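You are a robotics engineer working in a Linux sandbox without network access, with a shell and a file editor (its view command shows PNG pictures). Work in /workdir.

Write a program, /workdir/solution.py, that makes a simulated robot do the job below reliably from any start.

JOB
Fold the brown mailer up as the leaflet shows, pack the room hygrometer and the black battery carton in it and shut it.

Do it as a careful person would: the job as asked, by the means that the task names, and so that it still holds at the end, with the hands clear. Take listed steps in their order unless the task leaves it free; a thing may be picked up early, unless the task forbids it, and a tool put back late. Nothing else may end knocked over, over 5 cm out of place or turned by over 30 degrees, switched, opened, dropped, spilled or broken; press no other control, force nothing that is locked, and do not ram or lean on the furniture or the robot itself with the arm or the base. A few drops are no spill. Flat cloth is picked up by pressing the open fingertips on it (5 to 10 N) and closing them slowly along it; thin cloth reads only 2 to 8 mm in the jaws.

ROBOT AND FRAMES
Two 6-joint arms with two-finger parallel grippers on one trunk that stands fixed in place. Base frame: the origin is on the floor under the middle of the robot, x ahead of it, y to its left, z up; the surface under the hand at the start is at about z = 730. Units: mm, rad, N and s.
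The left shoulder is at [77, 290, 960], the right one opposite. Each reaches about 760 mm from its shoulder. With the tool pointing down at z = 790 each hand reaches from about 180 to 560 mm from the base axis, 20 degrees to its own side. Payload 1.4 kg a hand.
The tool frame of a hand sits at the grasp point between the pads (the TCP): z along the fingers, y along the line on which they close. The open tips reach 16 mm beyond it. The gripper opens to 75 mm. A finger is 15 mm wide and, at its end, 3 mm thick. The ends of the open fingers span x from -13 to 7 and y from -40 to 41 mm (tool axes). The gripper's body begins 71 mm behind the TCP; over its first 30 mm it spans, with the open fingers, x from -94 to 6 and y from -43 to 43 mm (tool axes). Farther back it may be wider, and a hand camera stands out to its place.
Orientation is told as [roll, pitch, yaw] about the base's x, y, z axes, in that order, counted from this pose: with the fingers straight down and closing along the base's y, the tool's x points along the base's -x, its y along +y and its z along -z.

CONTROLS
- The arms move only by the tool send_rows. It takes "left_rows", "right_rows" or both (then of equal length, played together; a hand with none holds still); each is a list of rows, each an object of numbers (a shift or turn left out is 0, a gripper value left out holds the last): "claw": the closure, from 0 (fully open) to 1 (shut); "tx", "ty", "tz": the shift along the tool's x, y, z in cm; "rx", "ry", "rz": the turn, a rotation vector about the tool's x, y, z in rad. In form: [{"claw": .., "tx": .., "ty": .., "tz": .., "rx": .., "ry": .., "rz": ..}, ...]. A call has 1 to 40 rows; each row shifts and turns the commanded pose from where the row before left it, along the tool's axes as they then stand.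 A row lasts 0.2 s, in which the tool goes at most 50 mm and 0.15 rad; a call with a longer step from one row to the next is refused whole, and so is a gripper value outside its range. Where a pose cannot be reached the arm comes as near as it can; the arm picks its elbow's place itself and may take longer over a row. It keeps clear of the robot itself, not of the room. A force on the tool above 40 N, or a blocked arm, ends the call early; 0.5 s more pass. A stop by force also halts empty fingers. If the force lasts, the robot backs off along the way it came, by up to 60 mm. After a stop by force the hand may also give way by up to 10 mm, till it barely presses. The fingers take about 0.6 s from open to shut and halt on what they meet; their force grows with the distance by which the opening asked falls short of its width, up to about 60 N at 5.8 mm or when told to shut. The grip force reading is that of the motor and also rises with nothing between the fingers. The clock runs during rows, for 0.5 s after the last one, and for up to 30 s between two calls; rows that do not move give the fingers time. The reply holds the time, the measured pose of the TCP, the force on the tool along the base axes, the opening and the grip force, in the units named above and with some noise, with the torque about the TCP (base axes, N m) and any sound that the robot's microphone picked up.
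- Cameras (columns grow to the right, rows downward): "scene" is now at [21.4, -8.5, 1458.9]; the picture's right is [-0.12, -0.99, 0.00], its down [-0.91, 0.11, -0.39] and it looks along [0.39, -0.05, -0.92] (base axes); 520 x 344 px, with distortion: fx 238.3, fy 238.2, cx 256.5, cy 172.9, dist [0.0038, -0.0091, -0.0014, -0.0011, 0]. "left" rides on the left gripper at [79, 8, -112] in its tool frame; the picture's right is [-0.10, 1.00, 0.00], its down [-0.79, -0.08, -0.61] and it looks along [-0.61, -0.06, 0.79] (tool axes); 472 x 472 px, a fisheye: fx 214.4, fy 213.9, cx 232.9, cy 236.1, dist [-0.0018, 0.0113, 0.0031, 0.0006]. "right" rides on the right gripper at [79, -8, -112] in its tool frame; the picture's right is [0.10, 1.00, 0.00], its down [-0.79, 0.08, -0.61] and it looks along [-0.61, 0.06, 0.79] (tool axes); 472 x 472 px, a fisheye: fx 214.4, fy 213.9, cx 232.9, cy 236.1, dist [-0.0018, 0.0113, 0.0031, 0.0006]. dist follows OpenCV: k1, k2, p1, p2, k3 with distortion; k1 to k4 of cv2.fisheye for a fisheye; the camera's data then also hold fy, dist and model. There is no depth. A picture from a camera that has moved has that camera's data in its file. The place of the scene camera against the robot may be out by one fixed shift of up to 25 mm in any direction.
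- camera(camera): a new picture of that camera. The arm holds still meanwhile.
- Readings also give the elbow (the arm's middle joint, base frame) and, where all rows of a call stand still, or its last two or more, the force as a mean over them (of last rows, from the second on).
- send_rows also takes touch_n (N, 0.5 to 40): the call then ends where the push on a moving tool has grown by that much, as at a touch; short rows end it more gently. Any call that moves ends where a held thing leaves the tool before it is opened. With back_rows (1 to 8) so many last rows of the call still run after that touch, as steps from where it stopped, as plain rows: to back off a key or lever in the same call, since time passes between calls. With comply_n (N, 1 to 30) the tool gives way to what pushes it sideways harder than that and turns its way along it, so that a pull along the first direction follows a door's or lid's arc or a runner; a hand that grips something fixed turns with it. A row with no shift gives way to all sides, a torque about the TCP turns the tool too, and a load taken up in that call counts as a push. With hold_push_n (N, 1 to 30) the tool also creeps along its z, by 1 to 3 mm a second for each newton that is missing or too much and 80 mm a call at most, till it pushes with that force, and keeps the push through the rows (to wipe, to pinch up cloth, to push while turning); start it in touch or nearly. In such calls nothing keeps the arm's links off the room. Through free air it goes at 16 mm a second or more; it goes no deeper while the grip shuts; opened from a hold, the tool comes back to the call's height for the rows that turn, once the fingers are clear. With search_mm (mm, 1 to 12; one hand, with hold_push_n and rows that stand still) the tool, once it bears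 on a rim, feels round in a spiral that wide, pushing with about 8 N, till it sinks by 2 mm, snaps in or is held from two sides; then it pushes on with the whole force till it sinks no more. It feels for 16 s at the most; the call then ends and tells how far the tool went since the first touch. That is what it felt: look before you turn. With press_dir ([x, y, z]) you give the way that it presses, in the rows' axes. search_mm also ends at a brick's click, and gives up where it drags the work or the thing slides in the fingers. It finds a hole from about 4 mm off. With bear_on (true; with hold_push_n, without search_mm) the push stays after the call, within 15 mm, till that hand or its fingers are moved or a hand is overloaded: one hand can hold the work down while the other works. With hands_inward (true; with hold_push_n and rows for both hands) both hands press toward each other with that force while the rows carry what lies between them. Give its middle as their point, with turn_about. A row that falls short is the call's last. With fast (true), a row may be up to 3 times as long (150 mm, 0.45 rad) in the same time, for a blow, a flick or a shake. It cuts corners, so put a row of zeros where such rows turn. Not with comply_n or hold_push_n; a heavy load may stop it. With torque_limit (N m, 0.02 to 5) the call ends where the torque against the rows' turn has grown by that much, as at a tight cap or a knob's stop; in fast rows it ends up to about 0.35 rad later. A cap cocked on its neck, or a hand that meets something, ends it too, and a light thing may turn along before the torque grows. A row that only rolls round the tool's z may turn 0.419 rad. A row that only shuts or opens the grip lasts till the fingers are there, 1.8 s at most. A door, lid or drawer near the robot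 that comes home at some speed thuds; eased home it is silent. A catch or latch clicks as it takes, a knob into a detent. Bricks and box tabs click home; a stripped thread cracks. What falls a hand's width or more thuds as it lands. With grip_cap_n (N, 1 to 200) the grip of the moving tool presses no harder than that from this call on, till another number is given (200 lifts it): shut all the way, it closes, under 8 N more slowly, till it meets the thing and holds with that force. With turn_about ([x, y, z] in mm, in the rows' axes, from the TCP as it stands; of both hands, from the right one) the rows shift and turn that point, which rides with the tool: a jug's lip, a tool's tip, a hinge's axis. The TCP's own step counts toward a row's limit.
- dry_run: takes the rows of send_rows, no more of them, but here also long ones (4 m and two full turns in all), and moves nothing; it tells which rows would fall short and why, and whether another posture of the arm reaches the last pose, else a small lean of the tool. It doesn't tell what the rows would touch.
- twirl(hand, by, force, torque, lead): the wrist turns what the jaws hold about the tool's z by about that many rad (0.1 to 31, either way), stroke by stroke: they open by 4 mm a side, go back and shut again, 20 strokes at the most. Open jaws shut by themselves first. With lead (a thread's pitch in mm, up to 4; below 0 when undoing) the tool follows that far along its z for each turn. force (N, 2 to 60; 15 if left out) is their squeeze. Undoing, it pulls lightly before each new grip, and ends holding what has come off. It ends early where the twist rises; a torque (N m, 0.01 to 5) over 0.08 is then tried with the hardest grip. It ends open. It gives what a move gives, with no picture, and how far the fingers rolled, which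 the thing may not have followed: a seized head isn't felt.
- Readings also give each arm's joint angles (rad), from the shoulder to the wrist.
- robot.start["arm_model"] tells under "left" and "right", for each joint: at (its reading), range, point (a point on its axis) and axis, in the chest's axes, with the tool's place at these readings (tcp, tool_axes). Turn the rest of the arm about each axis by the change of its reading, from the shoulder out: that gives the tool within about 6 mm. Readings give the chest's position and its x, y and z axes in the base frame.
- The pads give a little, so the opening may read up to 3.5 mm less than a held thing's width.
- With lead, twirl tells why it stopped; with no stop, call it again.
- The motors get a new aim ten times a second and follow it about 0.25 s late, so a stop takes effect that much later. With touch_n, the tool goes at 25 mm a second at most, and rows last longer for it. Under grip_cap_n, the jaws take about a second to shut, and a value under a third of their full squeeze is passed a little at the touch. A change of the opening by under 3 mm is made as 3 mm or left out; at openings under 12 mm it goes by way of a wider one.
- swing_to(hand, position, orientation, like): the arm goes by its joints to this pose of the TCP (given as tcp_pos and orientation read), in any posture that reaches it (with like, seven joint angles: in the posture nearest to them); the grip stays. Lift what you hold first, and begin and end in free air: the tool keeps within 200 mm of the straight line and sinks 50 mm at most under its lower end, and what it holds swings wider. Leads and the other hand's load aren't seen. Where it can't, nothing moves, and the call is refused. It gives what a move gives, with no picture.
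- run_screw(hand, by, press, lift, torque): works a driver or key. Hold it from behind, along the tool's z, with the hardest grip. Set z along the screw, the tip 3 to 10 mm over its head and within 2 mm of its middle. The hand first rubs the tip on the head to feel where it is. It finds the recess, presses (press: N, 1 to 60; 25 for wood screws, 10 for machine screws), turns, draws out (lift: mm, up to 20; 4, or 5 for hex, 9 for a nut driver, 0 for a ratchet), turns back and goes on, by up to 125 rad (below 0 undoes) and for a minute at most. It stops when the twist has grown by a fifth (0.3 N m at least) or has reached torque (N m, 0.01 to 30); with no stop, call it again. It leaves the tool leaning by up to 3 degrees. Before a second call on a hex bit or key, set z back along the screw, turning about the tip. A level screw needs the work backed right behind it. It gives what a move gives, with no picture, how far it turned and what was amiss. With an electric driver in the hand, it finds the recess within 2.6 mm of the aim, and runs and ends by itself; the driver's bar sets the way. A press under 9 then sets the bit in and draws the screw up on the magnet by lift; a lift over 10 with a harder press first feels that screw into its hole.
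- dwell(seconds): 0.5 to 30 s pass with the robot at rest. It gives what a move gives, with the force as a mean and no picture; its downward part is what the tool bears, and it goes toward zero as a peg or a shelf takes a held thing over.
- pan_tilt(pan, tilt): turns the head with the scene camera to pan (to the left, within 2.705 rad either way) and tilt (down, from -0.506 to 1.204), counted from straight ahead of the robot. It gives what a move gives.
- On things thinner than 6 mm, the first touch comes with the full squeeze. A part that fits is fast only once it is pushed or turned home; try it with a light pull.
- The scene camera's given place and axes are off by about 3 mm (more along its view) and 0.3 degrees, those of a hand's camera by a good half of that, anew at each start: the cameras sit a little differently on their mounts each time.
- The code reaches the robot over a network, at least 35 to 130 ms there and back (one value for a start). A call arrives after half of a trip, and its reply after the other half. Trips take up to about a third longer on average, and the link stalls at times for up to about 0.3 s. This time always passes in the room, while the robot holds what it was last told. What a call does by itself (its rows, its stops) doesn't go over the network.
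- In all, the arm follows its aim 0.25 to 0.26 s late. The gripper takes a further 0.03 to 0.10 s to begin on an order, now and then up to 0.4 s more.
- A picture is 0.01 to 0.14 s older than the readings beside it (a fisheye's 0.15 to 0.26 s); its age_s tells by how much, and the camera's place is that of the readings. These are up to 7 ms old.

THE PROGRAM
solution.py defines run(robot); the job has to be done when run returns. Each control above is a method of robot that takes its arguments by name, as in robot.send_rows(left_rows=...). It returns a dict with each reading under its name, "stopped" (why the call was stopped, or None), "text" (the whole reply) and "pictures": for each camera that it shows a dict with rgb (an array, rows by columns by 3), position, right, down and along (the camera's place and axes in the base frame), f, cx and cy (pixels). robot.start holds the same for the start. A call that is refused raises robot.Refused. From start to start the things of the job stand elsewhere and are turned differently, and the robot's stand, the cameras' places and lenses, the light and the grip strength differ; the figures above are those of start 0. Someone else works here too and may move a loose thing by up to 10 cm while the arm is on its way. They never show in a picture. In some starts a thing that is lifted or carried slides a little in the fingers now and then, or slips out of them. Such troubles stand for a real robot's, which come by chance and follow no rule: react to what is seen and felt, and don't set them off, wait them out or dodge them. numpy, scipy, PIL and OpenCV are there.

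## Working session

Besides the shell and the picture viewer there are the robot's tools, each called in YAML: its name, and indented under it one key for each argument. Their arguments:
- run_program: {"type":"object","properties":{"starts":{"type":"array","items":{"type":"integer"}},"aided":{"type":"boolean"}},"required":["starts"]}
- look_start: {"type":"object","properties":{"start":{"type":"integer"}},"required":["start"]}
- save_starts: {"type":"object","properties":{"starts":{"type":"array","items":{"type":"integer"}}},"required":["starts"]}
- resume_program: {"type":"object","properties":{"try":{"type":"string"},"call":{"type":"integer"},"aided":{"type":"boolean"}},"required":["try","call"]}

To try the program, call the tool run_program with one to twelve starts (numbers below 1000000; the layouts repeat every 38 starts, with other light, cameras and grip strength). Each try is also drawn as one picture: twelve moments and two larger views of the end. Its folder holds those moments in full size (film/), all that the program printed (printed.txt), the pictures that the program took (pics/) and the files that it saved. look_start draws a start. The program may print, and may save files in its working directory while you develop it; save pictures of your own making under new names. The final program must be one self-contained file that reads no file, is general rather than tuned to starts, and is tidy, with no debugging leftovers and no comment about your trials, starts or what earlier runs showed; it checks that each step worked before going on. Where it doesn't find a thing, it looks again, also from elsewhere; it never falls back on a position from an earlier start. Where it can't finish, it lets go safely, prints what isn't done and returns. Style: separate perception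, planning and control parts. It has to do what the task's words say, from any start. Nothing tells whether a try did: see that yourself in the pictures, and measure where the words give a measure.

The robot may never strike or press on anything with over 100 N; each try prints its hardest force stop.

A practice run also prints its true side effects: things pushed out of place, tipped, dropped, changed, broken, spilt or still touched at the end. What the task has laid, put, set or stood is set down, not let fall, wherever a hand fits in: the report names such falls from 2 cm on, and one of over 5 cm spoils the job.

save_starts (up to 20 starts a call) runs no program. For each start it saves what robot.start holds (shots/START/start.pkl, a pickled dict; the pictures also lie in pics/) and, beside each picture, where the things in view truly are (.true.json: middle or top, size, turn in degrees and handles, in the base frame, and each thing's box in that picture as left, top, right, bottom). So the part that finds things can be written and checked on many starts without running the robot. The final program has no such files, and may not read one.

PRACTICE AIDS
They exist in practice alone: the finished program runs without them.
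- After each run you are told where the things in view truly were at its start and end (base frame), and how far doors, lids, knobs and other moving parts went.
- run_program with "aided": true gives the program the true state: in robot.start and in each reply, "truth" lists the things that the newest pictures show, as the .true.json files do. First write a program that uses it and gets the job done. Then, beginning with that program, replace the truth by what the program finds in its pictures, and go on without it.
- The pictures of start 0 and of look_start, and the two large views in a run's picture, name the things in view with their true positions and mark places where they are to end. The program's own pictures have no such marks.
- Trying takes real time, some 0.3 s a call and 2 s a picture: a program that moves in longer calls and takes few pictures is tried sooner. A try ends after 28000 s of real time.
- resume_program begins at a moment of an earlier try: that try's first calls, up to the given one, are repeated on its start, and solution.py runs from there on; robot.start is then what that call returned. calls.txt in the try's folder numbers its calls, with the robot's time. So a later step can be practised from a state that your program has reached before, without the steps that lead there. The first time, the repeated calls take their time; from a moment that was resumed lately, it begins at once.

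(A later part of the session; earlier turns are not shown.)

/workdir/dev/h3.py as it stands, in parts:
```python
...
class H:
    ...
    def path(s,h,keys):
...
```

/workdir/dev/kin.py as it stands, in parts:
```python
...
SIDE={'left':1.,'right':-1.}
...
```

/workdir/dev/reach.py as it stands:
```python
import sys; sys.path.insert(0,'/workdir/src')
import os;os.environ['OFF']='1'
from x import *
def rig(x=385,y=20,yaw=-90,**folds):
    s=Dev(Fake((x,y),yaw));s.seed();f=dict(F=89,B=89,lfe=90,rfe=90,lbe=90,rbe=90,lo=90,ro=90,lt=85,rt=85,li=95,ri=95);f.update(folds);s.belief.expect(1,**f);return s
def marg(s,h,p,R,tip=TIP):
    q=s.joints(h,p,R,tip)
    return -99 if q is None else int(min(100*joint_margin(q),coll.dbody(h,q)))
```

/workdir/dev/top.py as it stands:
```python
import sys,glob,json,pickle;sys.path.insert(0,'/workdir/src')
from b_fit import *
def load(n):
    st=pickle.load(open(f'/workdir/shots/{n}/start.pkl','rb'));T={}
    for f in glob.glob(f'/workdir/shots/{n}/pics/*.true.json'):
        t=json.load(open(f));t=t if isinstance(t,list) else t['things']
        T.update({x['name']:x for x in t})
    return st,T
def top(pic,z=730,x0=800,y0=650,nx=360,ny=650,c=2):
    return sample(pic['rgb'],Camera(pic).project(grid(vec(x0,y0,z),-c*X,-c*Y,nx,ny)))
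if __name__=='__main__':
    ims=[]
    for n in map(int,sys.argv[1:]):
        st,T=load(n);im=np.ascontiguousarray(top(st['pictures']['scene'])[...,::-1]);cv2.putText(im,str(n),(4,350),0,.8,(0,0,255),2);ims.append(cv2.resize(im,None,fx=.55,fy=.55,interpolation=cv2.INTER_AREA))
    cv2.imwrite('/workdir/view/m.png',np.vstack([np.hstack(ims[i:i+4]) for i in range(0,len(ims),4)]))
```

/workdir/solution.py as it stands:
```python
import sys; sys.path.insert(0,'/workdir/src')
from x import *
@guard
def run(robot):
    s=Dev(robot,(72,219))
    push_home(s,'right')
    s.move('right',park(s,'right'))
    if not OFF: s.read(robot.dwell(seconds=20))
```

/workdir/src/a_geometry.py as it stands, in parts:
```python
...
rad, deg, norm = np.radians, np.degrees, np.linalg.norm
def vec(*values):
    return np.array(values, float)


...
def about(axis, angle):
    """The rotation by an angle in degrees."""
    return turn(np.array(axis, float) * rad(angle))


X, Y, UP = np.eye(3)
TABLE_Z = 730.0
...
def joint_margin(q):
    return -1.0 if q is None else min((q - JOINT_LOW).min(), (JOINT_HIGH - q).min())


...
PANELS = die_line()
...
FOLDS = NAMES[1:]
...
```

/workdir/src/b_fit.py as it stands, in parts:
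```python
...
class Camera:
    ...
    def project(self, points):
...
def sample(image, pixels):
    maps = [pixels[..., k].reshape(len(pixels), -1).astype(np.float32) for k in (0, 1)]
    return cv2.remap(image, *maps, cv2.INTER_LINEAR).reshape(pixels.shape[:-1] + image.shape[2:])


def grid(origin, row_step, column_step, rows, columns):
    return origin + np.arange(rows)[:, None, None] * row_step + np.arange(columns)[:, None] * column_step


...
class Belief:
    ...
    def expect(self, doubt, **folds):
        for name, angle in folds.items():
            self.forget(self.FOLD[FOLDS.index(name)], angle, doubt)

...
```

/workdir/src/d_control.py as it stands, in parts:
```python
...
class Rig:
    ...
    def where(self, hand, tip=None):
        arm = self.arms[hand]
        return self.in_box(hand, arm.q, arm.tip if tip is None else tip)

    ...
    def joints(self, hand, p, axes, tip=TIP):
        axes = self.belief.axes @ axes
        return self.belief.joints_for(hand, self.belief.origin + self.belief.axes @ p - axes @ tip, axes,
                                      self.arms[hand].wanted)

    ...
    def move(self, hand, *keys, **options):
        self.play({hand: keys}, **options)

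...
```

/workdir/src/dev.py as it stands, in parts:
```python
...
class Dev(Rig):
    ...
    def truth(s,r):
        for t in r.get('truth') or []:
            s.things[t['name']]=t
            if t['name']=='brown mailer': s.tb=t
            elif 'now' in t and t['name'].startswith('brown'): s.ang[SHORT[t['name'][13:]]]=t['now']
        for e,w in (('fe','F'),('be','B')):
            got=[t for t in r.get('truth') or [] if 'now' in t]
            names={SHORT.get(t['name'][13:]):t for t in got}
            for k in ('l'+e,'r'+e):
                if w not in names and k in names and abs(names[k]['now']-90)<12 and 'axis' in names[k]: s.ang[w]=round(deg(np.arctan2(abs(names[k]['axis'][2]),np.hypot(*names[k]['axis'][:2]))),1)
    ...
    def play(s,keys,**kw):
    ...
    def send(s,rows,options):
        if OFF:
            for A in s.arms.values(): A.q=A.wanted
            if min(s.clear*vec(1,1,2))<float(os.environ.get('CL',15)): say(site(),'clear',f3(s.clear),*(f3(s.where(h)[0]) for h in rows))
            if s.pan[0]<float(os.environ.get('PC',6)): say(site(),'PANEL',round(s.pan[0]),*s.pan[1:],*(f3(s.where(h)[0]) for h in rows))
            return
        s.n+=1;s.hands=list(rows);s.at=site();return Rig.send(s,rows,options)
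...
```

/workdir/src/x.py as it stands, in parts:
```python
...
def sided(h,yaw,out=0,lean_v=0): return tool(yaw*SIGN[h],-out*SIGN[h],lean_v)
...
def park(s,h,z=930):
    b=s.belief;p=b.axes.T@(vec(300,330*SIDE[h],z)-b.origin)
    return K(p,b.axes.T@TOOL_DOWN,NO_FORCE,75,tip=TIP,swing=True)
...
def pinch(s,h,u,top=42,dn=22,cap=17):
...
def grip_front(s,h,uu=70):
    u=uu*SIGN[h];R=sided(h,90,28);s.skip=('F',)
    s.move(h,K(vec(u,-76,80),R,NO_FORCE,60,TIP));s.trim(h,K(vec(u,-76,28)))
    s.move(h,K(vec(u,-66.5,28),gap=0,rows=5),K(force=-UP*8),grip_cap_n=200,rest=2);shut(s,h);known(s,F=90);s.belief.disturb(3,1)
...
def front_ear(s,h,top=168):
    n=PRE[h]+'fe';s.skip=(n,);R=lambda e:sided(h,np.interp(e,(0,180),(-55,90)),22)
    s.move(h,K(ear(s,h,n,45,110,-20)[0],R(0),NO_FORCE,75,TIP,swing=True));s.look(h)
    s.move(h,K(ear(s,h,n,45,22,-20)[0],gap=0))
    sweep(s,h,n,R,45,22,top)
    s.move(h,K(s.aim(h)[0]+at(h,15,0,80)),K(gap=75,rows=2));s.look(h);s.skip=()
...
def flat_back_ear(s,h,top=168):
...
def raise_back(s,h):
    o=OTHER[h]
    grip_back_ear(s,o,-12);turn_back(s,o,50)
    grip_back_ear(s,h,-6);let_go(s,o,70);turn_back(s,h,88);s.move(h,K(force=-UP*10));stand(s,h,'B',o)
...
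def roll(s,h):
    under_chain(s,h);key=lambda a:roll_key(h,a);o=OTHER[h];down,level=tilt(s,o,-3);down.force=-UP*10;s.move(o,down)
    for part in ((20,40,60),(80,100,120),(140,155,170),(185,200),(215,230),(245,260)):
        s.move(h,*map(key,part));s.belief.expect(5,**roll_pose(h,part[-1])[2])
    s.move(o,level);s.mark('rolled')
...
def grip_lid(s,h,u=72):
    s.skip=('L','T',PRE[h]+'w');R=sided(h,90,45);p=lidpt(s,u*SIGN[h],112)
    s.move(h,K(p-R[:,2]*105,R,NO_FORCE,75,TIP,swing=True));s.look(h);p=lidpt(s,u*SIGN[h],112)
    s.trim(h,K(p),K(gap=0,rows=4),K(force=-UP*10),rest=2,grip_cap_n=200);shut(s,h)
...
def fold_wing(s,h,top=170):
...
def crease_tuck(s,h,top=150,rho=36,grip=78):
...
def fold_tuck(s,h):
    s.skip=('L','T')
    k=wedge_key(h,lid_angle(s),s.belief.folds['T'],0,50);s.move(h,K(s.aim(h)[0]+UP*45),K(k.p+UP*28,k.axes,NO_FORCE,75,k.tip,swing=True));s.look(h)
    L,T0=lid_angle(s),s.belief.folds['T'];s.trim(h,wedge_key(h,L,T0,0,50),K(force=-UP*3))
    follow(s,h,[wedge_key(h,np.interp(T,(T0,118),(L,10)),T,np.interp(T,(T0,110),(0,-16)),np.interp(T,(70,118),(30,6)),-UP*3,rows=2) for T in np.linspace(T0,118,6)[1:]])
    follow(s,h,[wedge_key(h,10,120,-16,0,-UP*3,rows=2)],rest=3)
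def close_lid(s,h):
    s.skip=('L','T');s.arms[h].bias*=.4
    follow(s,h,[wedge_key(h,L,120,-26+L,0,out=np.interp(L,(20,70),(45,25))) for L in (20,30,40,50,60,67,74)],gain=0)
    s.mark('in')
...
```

View /workdir/view/m.png

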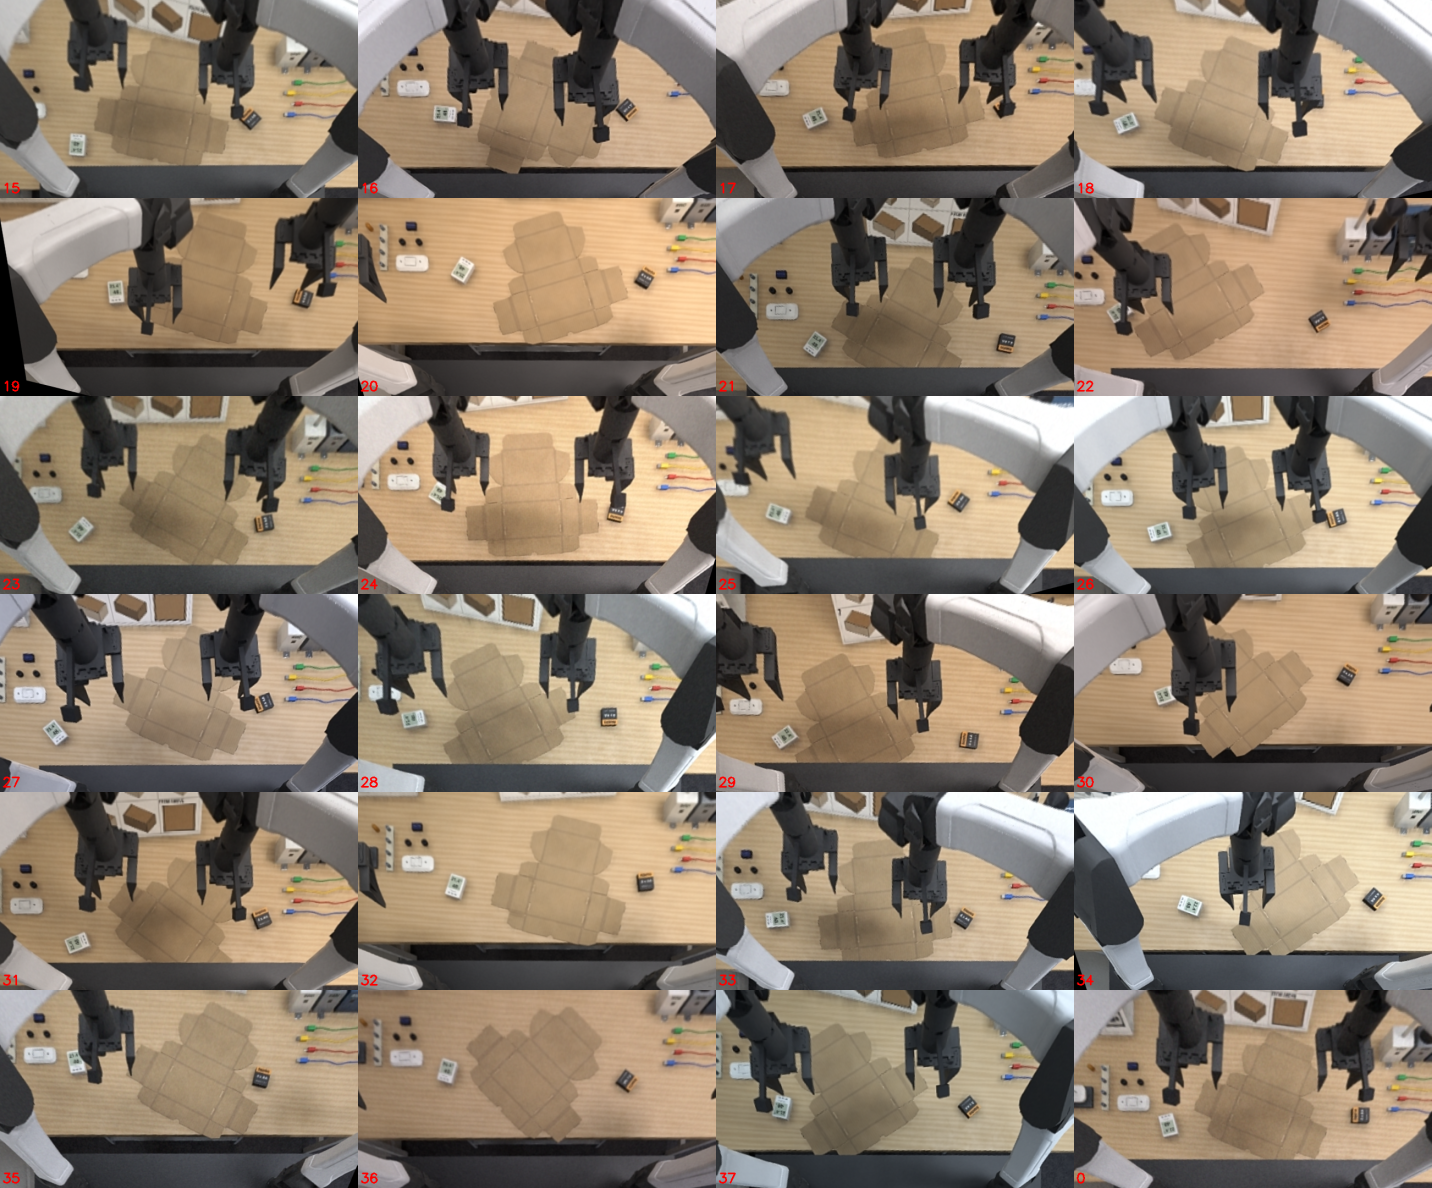

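```bash
cd /workdir; cat dev/coll.py; cat > dev/feas.py <<'E'
import sys;sys.path.insert(0,'/workdir/dev')
from reach import *
import dev,x as XX,copy
dev.say=XX.say=lambda *a:None
dev.clearance=lambda *a:(99,'','')
FLAT=dict.fromkeys(FOLDS,0)
def trial(f,x,y,yaw=-90,pre=None,**folds):
    s=rig(x,y,yaw,**{**FLAT,**folds});low=[vec(999,999,999)];send=s.send
    def spy(r,o): low[0]=np.minimum(low[0],s.clear);send(r,o)
    s.play({h:[park(s,h)] for h in SIDE});s.send=spy
    try:
        if pre: pre(s);low[0]=vec(999,999,999)
        f(s)
    except (Trouble,StopIteration,ValueError) as e: return '   -   '
    b,a,j=low[0];m=min(b,a,2*j)
    return '   ok  ' if m>=12 else f'{"bAj"[int(np.argmin([b,a,2*j]))]}{m:<4.0f}'.center(7)
def table(name,f,xs=(300,320,340,360,380,410,440),ys=(-100,-50,0,50,100),**k):
    print(name,*[f'{y:6d}' for y in ys])
    for x in xs: print(' '*(len(name)-4),x,*[trial(f,x,y,**k) for y in ys],sep='')
if __name__=='__main__':
    table('pinch l',lambda s:pinch(s,'left',-70,40))
    table('pinch2 l',lambda s:pinch(s,'left',-70,40),F=12)
    table('grip l',lambda s:grip_front(s,'left'),F=65)
    g=lambda s:grip_front(s,'left')
    table('front ear r',lambda s:front_ear(s,'right'),pre=g,F=65)
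    table('back ear r',lambda s:flat_back_ear(s,'right'),pre=g,F=65)
    table('raise r',lambda s:raise_back(s,'right'),F=72,lfe=90,rfe=90,lbe=90,rbe=90)
E
time python3 dev/feas.py
```

```text
from kin import *
X=np.load('/workdir/dev/coll.npy');S=X[:-6].reshape(-1,4);E=X[-6:]
def sph(h,q):
    p,R,P,A=chain(h,q);R=R*np.array([1,SIDE[h],1])
    return np.r_[p+S[:,:3]@R.T,[P[3],(P[3]+P[4])/2,P[3]*.75+P[2]*.25,P[3]*.5+P[2]*.5]],np.r_[S[:,3],E[0],E[1],E[2],E[2]]
def dbody(h,q):
    c,r=sph(h,q);a=c[:,0]-E[3];b=np.maximum(c[:,2]-E[4],E[5]-c[:,2])
    return (np.hypot(np.maximum(a,0),np.maximum(b,0))+np.minimum(np.maximum(a,b),0)-r).min()
def darm(ql,qr):
    c,r=sph('left',ql);c2,r2=sph('right',qr)
    return (np.linalg.norm(c[:,None]-c2[None],axis=-1)-r[:,None]-r2).min()
pinch l   -100    -50      0     50    100
   300 b-28   b-28   b-31   b-33   b-35  
   320 b-11   b-12   b-13   b-15   b-18  
   340 b7     b6     b4     b2     b0    
   360   ok     ok     ok     ok     ok  
   380   ok     ok     ok     ok     ok  
   410   -      ok     ok     ok     ok  
   440   -      -    j11      ok     ok  
pinch2 l   -100    -50      0     50    100
    300 b-27   b-27   b-30   b-32   b-34  
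    320 b-10   b-11   b-13   b-14   b-17  
    340 b8     b6     b5     b3     b1    
    360 j12      ok     ok     ok     ok  
    380   -      ok     ok     ok     ok  
    410   -      -      -      ok     ok  
    440   -      -      -      -      -   
grip l   -100    -50      0     50    100
  300 b7     b7     b5     b3     b2    
  320   ok     ok     ok     ok     ok  
  340   ok     ok     ok     ok     ok  
  360   ok     ok     ok     ok     ok  
  380   ok     ok     ok     ok     ok  
  410   ok     ok     ok     ok     ok  
  440   ok     ok     ok     ok     ok  
front ear r   -100    -50      0     50    100
       300 b6     b7     b7     b7     b6    
       320   ok     ok     ok     ok     ok  
       340   ok     ok     ok     ok     ok  
       360   ok     ok     ok     ok     ok  
       380   ok     ok     ok     ok     ok  
       410   ok     ok     ok     ok     ok  
       440   ok     ok     ok     ok     ok  
back ear r   -100    -50      0     50    100
      300 b12    b11    b11    b11    b11   
      320   ok     ok     ok     ok     ok  
      340   ok     ok     ok     ok     ok  
      360   ok     ok     ok     ok     ok  
      380   ok     ok     ok     ok     ok  
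      410 j11      ok     ok     ok   j3    
      440   -      -      ok     -      -   
raise r   -100    -50      0     50    100
   300 b-32   b-29   b-27   b-25   b-23  
   320 b-17   b-11   b-8    b-6    b-5   
   340 b-1    b5     b10      ok     ok  
   360   ok     ok     ok     ok     ok  
   380   ok     ok     ok     ok     ok  
   410   ok     ok     ok     ok     ok  
   440   ok     ok     ok     ok     ok  
real	0m25.657s
user	0m25.524s
sys	0m0.103s
```

```bash
cd /workdir; python3 - <<'E'
import sys;sys.path.insert(0,'/workdir/dev')
from top import *
from collections import Counter
c=Counter()
for n in range(38):
    st,T=load(n);c.update(k for k in T if not k.startswith('brown'))
print(dict(c))
ims=[]
for n,cam in ((21,'scene'),(29,'scene'),(12,'scene'),(31,'scene')):
    st,T=load(n);ims.append(cv2.resize(st['pictures'][cam]['rgb'][:220,110:410,::-1],None,fx=2.2,fy=2.2,interpolation=cv2.INTER_CUBIC))
cv2.imwrite('view/m.png',np.vstack([np.hstack(ims[:2]),np.hstack(ims[2:])]))
E
```

```text
{'room hygrometer': 38, 'black battery carton': 38, 'blue plug': 12, 'red plug': 9, 'yellow plug': 7, 'green plug': 4, 'shield roof': 6, 'spacer': 4, 'shield base': 2, 'right peg strip': 4, 'thumb nut': 4, 'bronze filter cap': 1, 'solar cell': 1}
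```

View /workdir/view/m.png

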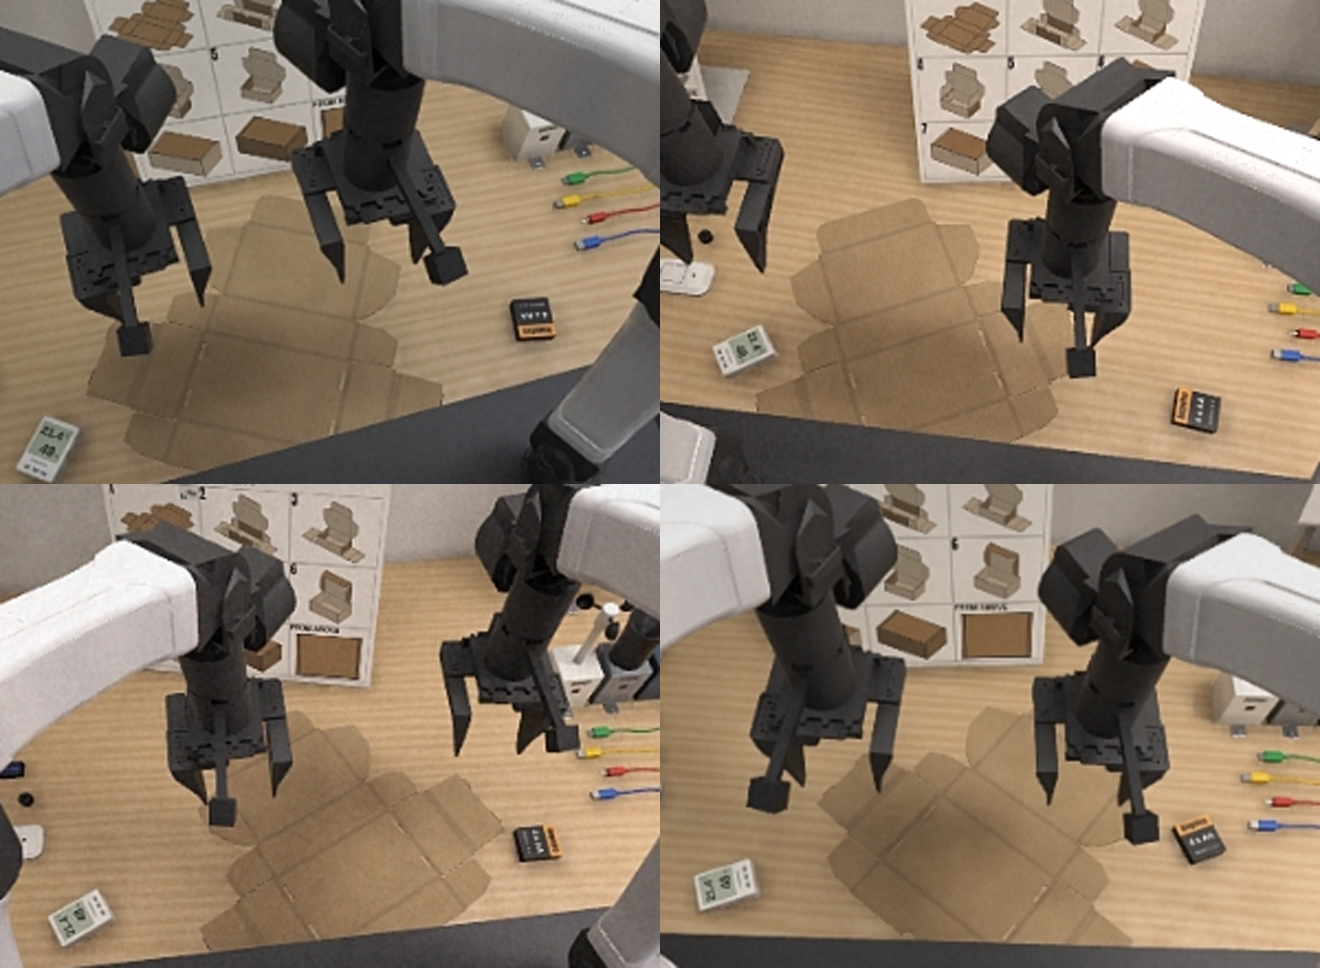

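```bash
cd /workdir; python3 - <<'E'
import sys;sys.path.insert(0,'/workdir/dev')
from top import *
L=[]
for f in glob.glob('runs/0[3-7]*/pic*[lr].pkl'):
    try: d=pickle.load(open(f,'rb'))
    except Exception as e: continue
    c=Camera(d['pic']);p=c.project(vec(745,20,730));
    if norm(p-236)<215: L.append((round(norm(p-236)),round(c.position[2]),round(c.position[0]),f))
L.sort(key=lambda t:t[1]+t[0]*.5);print(L[:6])
ims=[]
for t in L[:1]+L[3:4]:
    d=pickle.load(open(t[3],'rb'));ims.append(cv2.resize(d['pic']['rgb'][...,::-1],None,fx=1.4,fy=1.4,interpolation=cv2.INTER_CUBIC))
cv2.imwrite('view/m.png',np.hstack(ims))
E
```

```text
[(32, 780, 273, 'runs/061_start24/pic130r.pkl'), (8, 823, 318, 'runs/059_start24/pic114r.pkl'), (13, 825, 248, 'runs/062_start24/pic117r.pkl'), (18, 831, 243, 'runs/047_start24/pic050r.pkl'), (18, 831, 243, 'runs/048_start24/pic050r.pkl'), (21, 834, 258, 'runs/045_start24/pic083l.pkl')]
```

View /workdir/view/m.png

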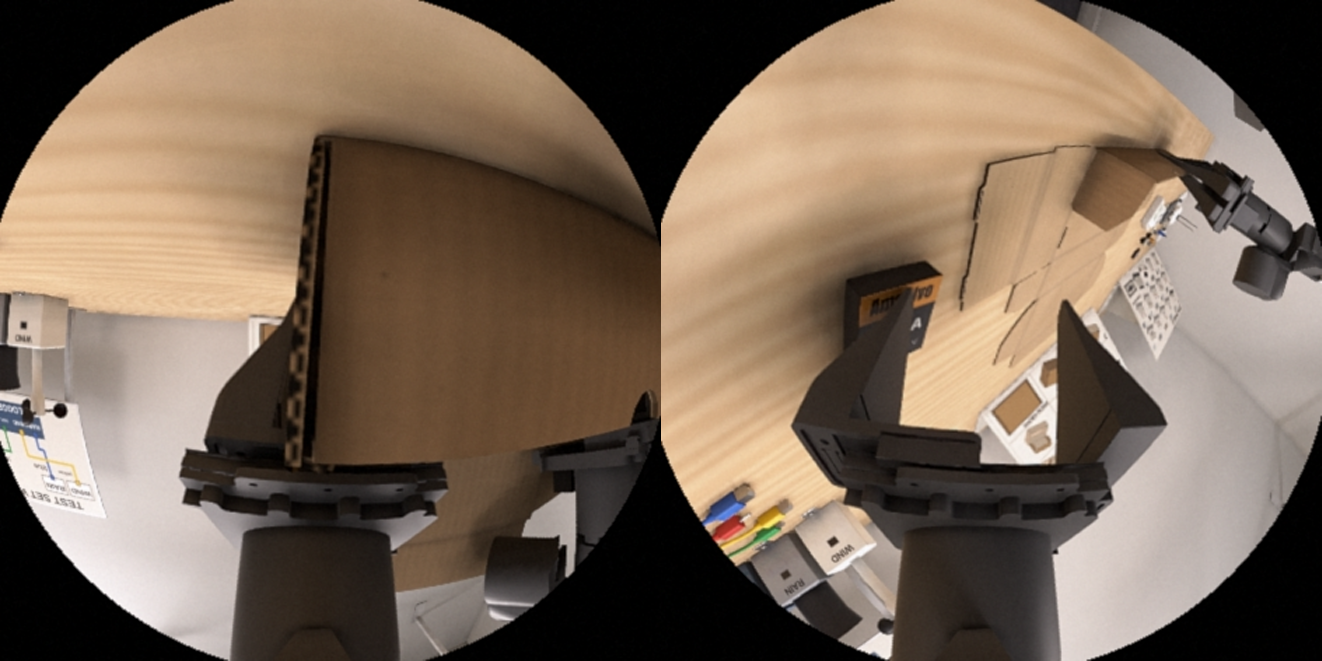

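```bash
cd /workdir; python3 - <<'E'
import sys;sys.path.insert(0,'/workdir/dev')
from top import *
rows=[]
for name,h,H in (('room hygrometer','left',750),('black battery carton','right',747)):
    L=[]
    for n in range(38):
        st,T=load(n);t=T[name];c=Camera(st['pictures'][h]);p=vec(*t['centre'][:2],H);uv=c.project(p)
        if norm(uv-236)<190 and uv[1]<300: L.append((norm(p-c.position),n))
    L.sort();ims=[];print(L[:7])
    for d,n in L[:5]:
        st,T=load(n);t=T[name];R=about(UP,t['yaw']);p=vec(*t['centre'][:2],H);pic=st['pictures'][h]
        ims.append(sample(pic['rgb'],Camera(pic).project(grid(p+R@vec(-70,70,0),-.5*R[:,1],.5*R[:,0],280,280)))[...,::-1])
    rows.append(np.hstack(ims))
cv2.imwrite('view/m.png',np.vstack(rows))
E
```

```text
[(np.float64(323.51633652723), 25), (np.float64(324.81248436597997), 4), (np.float64(345.78603210656155), 7), (np.float64(348.2219550803769), 8), (np.float64(355.68588670342257), 3), (np.float64(355.7263273922806), 23), (np.float64(364.8951767288792), 21)]
[(np.float64(328.9086955372265), 12), (np.float64(333.0452671935153), 4), (np.float64(346.62067162822234), 8), (np.float64(347.3573664110207), 22), (np.float64(359.5600645233004), 0), (np.float64(360.71436067891716), 15), (np.float64(374.13278391501586), 28)]
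```

View /workdir/view/m.png

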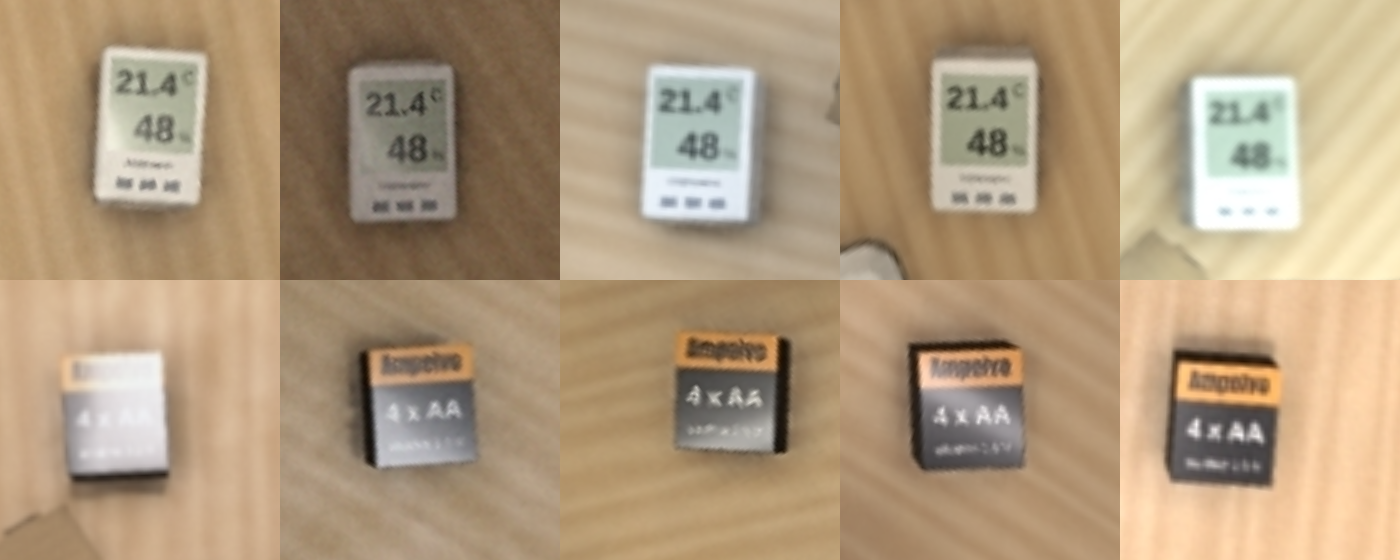

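```bash
cd /workdir; cat > dev/t22.py <<'E'
from feas import *
def over(s,h):
    p,R=s.aim(h);hinge=vec(p[0],-66.5,1.4);go=lambda a:K(hinge+about(-X,a)@(p-hinge),about(-X,a)@R)
    return max(a for a in range(0,61,2) if joint_margin(s.joints(h,go(a).p,go(a).axes))>.04)
print('overfold top, left hand')
for x in (300,320,340,360,380,410):
    o=[]
    for yaw in(-110,-90,-70):
      for y in (-100,-50,0,50,100):
        s=rig(x,y,yaw,**{**FLAT,'F':65});s.play({h:[park(s,h)] for h in SIDE})
        try: grip_front(s,'left');o.append(over(s,'left'))
        except Trouble: o.append(-1)
      o.append('|')
    print(x,*o)
W=dict(F=89,B=89,lfe=90,rfe=90,lbe=90,rbe=90)
def clamp(s,h):
    R=sided(h,0,0,22);p=at(h,105,3,14);s.move(h,K(p-R[:,2]*95,R,NO_FORCE,75,TIP,swing=True),K(p,gap=0))
xs=(340,360,380,400,420,440);ys=(-140,-100,-50,0,50,100,140)
XX.shut=XX.firm=lambda *a:None
def rr(s): roll(s,'right');s.move('right',K(at('right',100,-8,18),sided('right',0,0,21),NO_FORCE,28,TIP,rows=2))
table('roll right',rr,xs,ys,pre=lambda s:clamp(s,'left'),**W)
def cl(s): clamp(s,'left');s.move('right',K(at('right',90,-76,110),sided('right',90,28),swing=True));grip_front(s,'right',75)
table('clamp left',cl,xs,ys,**W)
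W.update(lo=90,ro=90,lt=85,rt=85,li=95,ri=95)
def ww(s): grip_lid(s,'left');fold_wing(s,'right')
table('wing right',ww,xs,ys,**W)
def tt(s): crease_tuck(s,'right',top=112,grip=72);s.belief.expect(1,T=40);fold_tuck(s,'right');close_lid(s,'right')
table('tuck right',tt,xs,ys,lw=92,rw=92,pre=lambda s:grip_lid(s,'right'),**W)
E
cd dev; time python3 t22.py
```

```text
overfold top, left hand
300 42 44 46 48 50 | 60 60 60 60 60 | 60 60 60 60 60 |
320 38 42 44 44 46 | 58 58 58 58 58 | 60 60 60 60 60 |
340 36 38 40 42 42 | 54 56 56 56 54 | 60 60 60 60 60 |
360 32 34 36 38 40 | 50 52 52 52 52 | 60 60 60 60 60 |
380 28 32 34 36 36 | 46 48 48 48 48 | 60 60 60 60 60 |
410 24 28 30 30 30 | 40 42 44 44 42 | 60 60 60 60 58 |
roll right   -140   -100    -50      0     50    100    140
      340   ok     ok     ok     ok     ok   b9     b3    
      360   ok     ok     ok     ok     ok     ok     ok  
      380   ok     ok     ok     ok     ok     ok     ok  
      400   ok     ok     ok     ok     ok     ok     ok  
      420   ok     ok     ok     ok     ok     ok     ok  
      440   ok     ok     ok     ok     ok     ok     ok  
clamp left   -140   -100    -50      0     50    100    140
      340   ok     ok     ok     ok     ok     ok     ok  
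      360   ok     ok     ok     ok     ok     ok     ok  
      380   ok     ok     ok     ok     ok     ok     ok  
      400   ok     ok     ok     ok     ok     ok     ok  
      420   ok     ok     ok     ok     ok     ok     ok  
      440   ok     ok     ok     ok     ok     ok     ok  
wing right   -140   -100    -50      0     50    100    140
      340   -      ok     ok     ok     ok   j9       -   
      360   -    j10      ok     ok     ok   j4       -   
      380   -    j-1      ok     ok     ok     -      -   
      400   -      -      ok     ok     ok     -      -   
      420   -      -    j0       ok   j5       -      -   
      440   -      -      -    j6       -      -      -   
tuck right   -140   -100    -50      0     50    100    140
      340   -      -      -      ok     ok     ok     ok  
      360   -      -    j3       ok     ok     ok     ok  
      380   -      -    j12      ok     ok     ok     -   
      400   -      -      ok     ok     ok     -      -   
      420   -      -      ok     ok     -      -      -   
      440   -      -      -      -      -      -      -   
real	0m27.162s
user	0m27.004s
sys	0m0.195s
```

```bash
cd /workdir; cat > src/c_find.py <<'E'
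from b_fit import *

# ============================================================================================
# Perception: finding the blank, the items and the free table in a view from above
# ============================================================================================


class TopView:
    """A picture laid onto a level plane, rows along x and columns along y. Its layers are the
    warmth, the greenness and the lightness of each cell, counted from the table's."""

    def __init__(self, camera, rgb, corner, cell, shape):
        self.corner, self.cell, self.eye = vec(*corner), cell, camera.position
        pixels = camera.project(grid(self.corner, cell * X, cell * Y, *shape))
        logs = np.log(sample(cv2.GaussianBlur(rgb.astype(np.float32), (0, 0), 0.6), pixels) + 4)
        red, green, blue = logs.transpose(2, 0, 1)
        layers = np.dstack([red - blue, green - (red + blue) / 2, logs.mean(2)])
        lit = layers[layers[..., 2] >= np.percentile(layers[..., 2], 50)]
        self.layers = layers - np.median(lit[lit[:, 0] >= np.percentile(lit[:, 0], 40)], axis=0)

    def place(self, row, column):
        return self.corner[:2] + self.cell * vec(row, column)

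    def cells(self, points):
        return (points - self.corner[:2]) / self.cell

    def bare(self):
        """Cells that have the colour of wood or card."""
        warmth, green, light = cv2.GaussianBlur(self.layers, (0, 0), 0.7).transpose(2, 0, 1)
        return (np.abs(warmth - 0.08) < 0.28) & (np.abs(green) < 0.12) & (light > -0.9)


def paint(image, outline, colour, cell):
    """Fills an outline, given in mm from the image's middle."""
    corners = np.round((np.array(outline)[:, ::-1] / cell + len(image) // 2) * 16).astype(np.int32)
    return cv2.fillPoly(image, [corners], colour, cv2.LINE_AA, 4)


def flat_turn(angle):
    return about(UP, angle)[:2, :2]


def blank_guesses(top, count=4):
    """Likely poses (x, y, yaw) of the flat blank: it is darker than the table, its creases more so."""
    bare = cv2.erode(top.bare().astype(np.float32), np.ones((3, 3)))
    light = top.layers[..., 2]
    local = cv2.GaussianBlur(light * bare, (0, 0), 10 / top.cell) / (cv2.GaussianBlur(bare, (0, 0), 10 / top.cell) + 1e-3)
    detail, size, found = np.tanh((light - local) / 0.04) * bare, 2 * int(350 / top.cell) + 1, []
    for yaw in range(-180, 180, 3):
        drawing = np.zeros((size, size), np.uint8)
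        for _, outline in PANELS.values():
            paint(drawing, np.array(outline) @ flat_turn(yaw).T, 200, top.cell)
        for name in FOLDS:
            outline = PANELS[name][1]
            paint(drawing, np.array([outline[0], outline[-1]]) @ flat_turn(yaw).T, 255, top.cell)
        shade = -drawing.astype(np.float32)
        kernel = cv2.GaussianBlur(shade, (0, 0), 2.5 / top.cell) - cv2.GaussianBlur(shade, (0, 0), 10 / top.cell)
        match = cv2.filter2D(detail, -1, kernel, borderType=cv2.BORDER_CONSTANT)
        found.append((match.max(), *top.place(*np.unravel_index(match.argmax(), match.shape)), yaw))
    guesses = []
    for _, x, y, yaw in sorted(found, reverse=True):
        if all(np.hypot(x - a, y - b) > 30 or abs(wrapped(yaw - c)) > 10 for a, b, c in guesses):
            guesses.append((x, y, yaw))
    return guesses[:count]


def wrapped(angle, period=360):
    return (angle + period / 2) % period - period / 2


class Item:
    """A thing to pack: its size, its colour and the printed patch on its face, as top view layers."""

    WEIGHTS = np.float32([1, 2.5, 0.35])

    def __init__(self, name, size, colour, patch, patch_colour):
        self.name, self.size, self.colour, self.patch, self.patch_colour = name, size, colour, patch, patch_colour

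    def drawing(self, yaw, skew, cell, printed):
        """The item from above; skew is how far its foot seems to lie from its top."""
        def corners(half, low, high):
            return np.array([(-half, low), (half, low), (half, high), (-half, high)]) @ flat_turn(yaw).T

        def cover(outline):
            return paint(np.zeros((size, size), np.uint8), outline, 255, cell)[..., None] / np.float32(255)

        size, (width, length, _) = 2 * int(62 / cell) + 1, self.size
        face = corners(width / 2 - cell / 2, cell / 2 - length / 2, length / 2 - cell / 2)
        whole = cv2.convexHull(np.float32([*face, *(face + skew)]))[:, 0]
        image = cover(whole) * np.float32(self.colour)
        if printed:
            image += cover(corners(*self.patch)) * (np.float32(self.patch_colour) - np.float32(self.colour))
        return cv2.GaussianBlur(image * self.WEIGHTS, (0, 0), 2 / cell)

    def find(self, top, yaws, printed=True, allowed=None):
        """The best match in a top view at the height of the item's face: score (0 to 1), x, y, yaw."""
        middle = top.place(*(vec(*top.layers.shape[:2]) / 2))
        skew = (top.eye[:2] - middle) * self.size[2] / (top.eye[2] - TABLE_Z)
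        image = np.clip(top.layers, (-0.5, -0.2, -1), (0.7, 0.2, 0.4)).astype(np.float32) * self.WEIGHTS
        size = len(self.drawing(0, skew, top.cell, printed))
        window = cv2.getStructuringElement(cv2.MORPH_ELLIPSE, (size, size)).astype(np.float32)
        window /= window.sum()
        variance = (cv2.filter2D(image**2, -1, window) - cv2.filter2D(image, -1, window) ** 2).sum(2)
        best = (-1.0, *middle, 0.0)
        for yaw in yaws:
            drawing = self.drawing(yaw, skew, top.cell, printed)
            drawing -= (drawing * window[..., None]).sum((0, 1))
            kernel = drawing * window[..., None] / np.sqrt((drawing**2 * window[..., None]).sum())
            match = sum(cv2.filter2D(image[..., k], -1, kernel[..., k]) for k in range(3)) / np.sqrt(variance + 0.004)
            match = match if allowed is None else np.where(allowed, match, -1)
            best = max(best, (float(match.max()), *top.place(*np.unravel_index(match.argmax(), match.shape)), yaw))
        return best


HYGROMETER = Item("room hygrometer", (54, 78, 20), (-0.42, -0.07, 0.2), (21, -12, 33), (-0.42, 0.06, -0.1))
CARTON = Item("black battery carton", (52, 60, 17), (-0.45, -0.08, -0.8), (25, 13, 29), (0.6, 0.04, -0.25))
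E
cat > dev/t23.py <<'E'
from top import *
from c_find import *
import time
for n in range(38):
    st,T=load(n);pic=st['pictures']['scene'];cam=Camera(pic);t0=time.time()
    tv=TopView(cam,pic['rgb'],(100,-640,732),4,(190,330));g=blank_guesses(tv);t=T['brown mailer'];t1=time.time()
    err=[(round(x-t['centre'][0]),round(y-t['centre'][1]),round(wrapped(w-t['yaw']))) for x,y,w in g]
    k=[i for i,e in enumerate(err) if np.hypot(*e[:2])<35 and abs(e[2])<6]
    o=f'{n} {k[:1]} {err[k[0]] if k else ""}'
    for it in (HYGROMETER,CARTON):
        tv=TopView(cam,pic['rgb'],(100,-640,730+it.size[2]),4,(170,330));b=it.find(tv,range(0,360,15));t=T[it.name]
        o+=f' | {b[0]:.2f} {b[1]-t["centre"][0]:.0f},{b[2]-t["centre"][1]:.0f},{wrapped(b[3]-t["yaw"]):.0f}'
        gr=grid(tv.corner,4*X,4*Y,170,330);b=it.find(tv,range(0,360,15),allowed=norm(gr[...,:2]-t['centre'][:2],axis=2)>60);o+=f' next {b[0]:.2f}'
    print(o,f'{t1-t0:.1f}s')
E
cd dev; python3 t23.py
```

```text
0 [0] (-11, -12, 1) | 0.83 -2,-17,1 next 0.58 | 0.75 -14,-7,1 next 0.61 0.7s
1 [0] (-14, 6, 1) | 0.79 -17,2,-5 next 0.59 | 0.68 -15,10,-6 next 0.59 0.7s
2 [0] (14, -12, -1) | 0.79 16,-17,5 next 0.59 | 0.79 11,-11,5 next 0.61 0.8s
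3 [0] (8, 17, 1) | 0.77 11,12,-8 next 0.51 | 0.78 3,18,-3 next 0.58 0.8s
4 [0] (-11, -6, 0) | 0.79 -6,-10,-9 next 0.57 | 0.78 -12,1,-1 next 0.56 0.7s
5 [0] (-3, -15, 0) | 0.83 1,-15,-2 next 0.59 | 0.59 -62,73,78 next 0.59 0.7s
6 [0] (10, 15, 0) | 0.60 42,158,82 next 0.60 | 0.81 7,20,3 next 0.54 0.7s
7 [0] (4, -6, -1) | 0.80 6,-11,6 next 0.59 | 0.80 2,-3,-3 next 0.61 0.7s
8 [0] (-7, 18, 0) | 0.81 -2,12,6 next 0.58 | 0.78 -10,24,-11 next 0.58 0.7s
9 [0] (-9, -10, 0) | 0.84 -5,-13,2 next 0.60 | 0.79 -13,-6,-1 next 0.55 0.7s
10 [0] (0, -16, 1) | 0.85 6,-20,-1 next 0.60 | 0.78 -2,-14,-9 next 0.56 0.7s
11 [0] (11, -12, 0) | 0.73 13,-15,-1 next 0.57 | 0.58 8,-9,12 next 0.55 0.8s
12 [0] (-1, -7, 1) | 0.81 4,-9,2 next 0.42 | 0.76 -6,-5,1 next 0.60 0.7s
13 [0] (11, -3, 0) | 0.58 112,167,170 next 0.58 | 0.60 6,4,9 next 0.58 0.7s
14 [0] (2, -17, -1) | 0.82 5,-22,5 next 0.60 | 0.71 -4,-12,7 next 0.53 0.7s
15 [0] (2, -5, -1) | 0.81 7,-10,5 next 0.51 | 0.59 25,34,-166 next 0.58 0.7s
16 [0] (-17, 0, 1) | 0.67 -12,-1,5 next 0.59 | 0.61 -103,112,-119 next 0.61 0.7s
17 [0] (-14, -7, 0) | 0.80 -10,-9,-8 next 0.44 | 0.64 -16,0,-19 next 0.57 0.7s
18 [0] (-13, -2, -1) | 0.81 -10,-9,-7 next 0.51 | 0.55 -117,67,90 next 0.55 0.7s
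19 [0] (-7, -4, 1) | 0.62 -5,-6,-5 next 0.43 | 0.71 -15,4,2 next 0.57 0.7s
20 [0] (14, 3, 1) | 0.82 18,-1,0 next 0.60 | 0.75 11,9,1 next 0.54 0.7s
21 [0] (-9, 10, 1) | 0.80 -4,6,6 next 0.59 | 0.75 -10,21,-3 next 0.59 0.7s
22 [0] (-7, -2, 0) | 0.58 51,91,-33 next 0.58 | 0.77 -12,1,-2 next 0.55 0.7s
23 [0] (-7, -10, -1) | 0.82 -2,-20,-1 next 0.58 | 0.66 -12,-8,5 next 0.56 0.7s
24 [0] (-11, -12, 0) | 0.60 32,97,122 next 0.60 | 0.56 26,-2,-91 next 0.53 0.7s
25 [0] (18, -11, 1) | 0.81 22,-13,4 next 0.45 | 0.81 15,-7,6 next 0.59 0.7s
26 [0] (-18, 0, 1) | 0.82 -12,-6,-1 next 0.59 | 0.63 -18,1,-1 next 0.56 0.7s
27 [0] (-12, -4, -1) | 0.74 -11,-9,7 next 0.58 | 0.59 -13,-8,-6 next 0.58 0.7s
28 [0] (-7, 3, 1) | 0.82 -6,-1,3 next 0.50 | 0.78 -14,5,-2 next 0.59 0.7s
29 [0] (-5, -8, 1) | 0.80 -4,-10,-5 next 0.52 | 0.78 -6,-3,8 next 0.59 0.7s
30 [0] (-7, 20, 0) | 0.48 -8,13,-4 next 0.47 | 0.76 -9,25,1 next 0.62 0.7s
31 [0] (-12, -2, 1) | 0.81 -5,0,-6 next 0.60 | 0.75 -12,4,8 next 0.57 0.7s
32 [0] (-11, -9, -2) | 0.83 -4,-17,3 next 0.59 | 0.79 -10,-2,-6 next 0.54 0.7s
33 [0] (-8, -9, 1) | 0.80 -3,-16,10 next 0.58 | 0.78 -5,-5,2 next 0.59 0.7s
34 [0] (15, -5, 1) | 0.78 21,-4,5 next 0.42 | 0.77 13,-4,-5 next 0.62 0.7s
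35 [0] (14, 5, 0) | 0.60 42,146,-100 next 0.60 | 0.83 14,8,-1 next 0.53 0.7s
36 [0] (2, 20, 1) | 0.83 5,19,1 next 0.59 | 0.78 2,25,-8 next 0.55 0.7s
37 [0] (6, -10, 0) | 0.59 10,-17,-3 next 0.44 | 0.78 3,-5,3 next 0.59 0.7s
```

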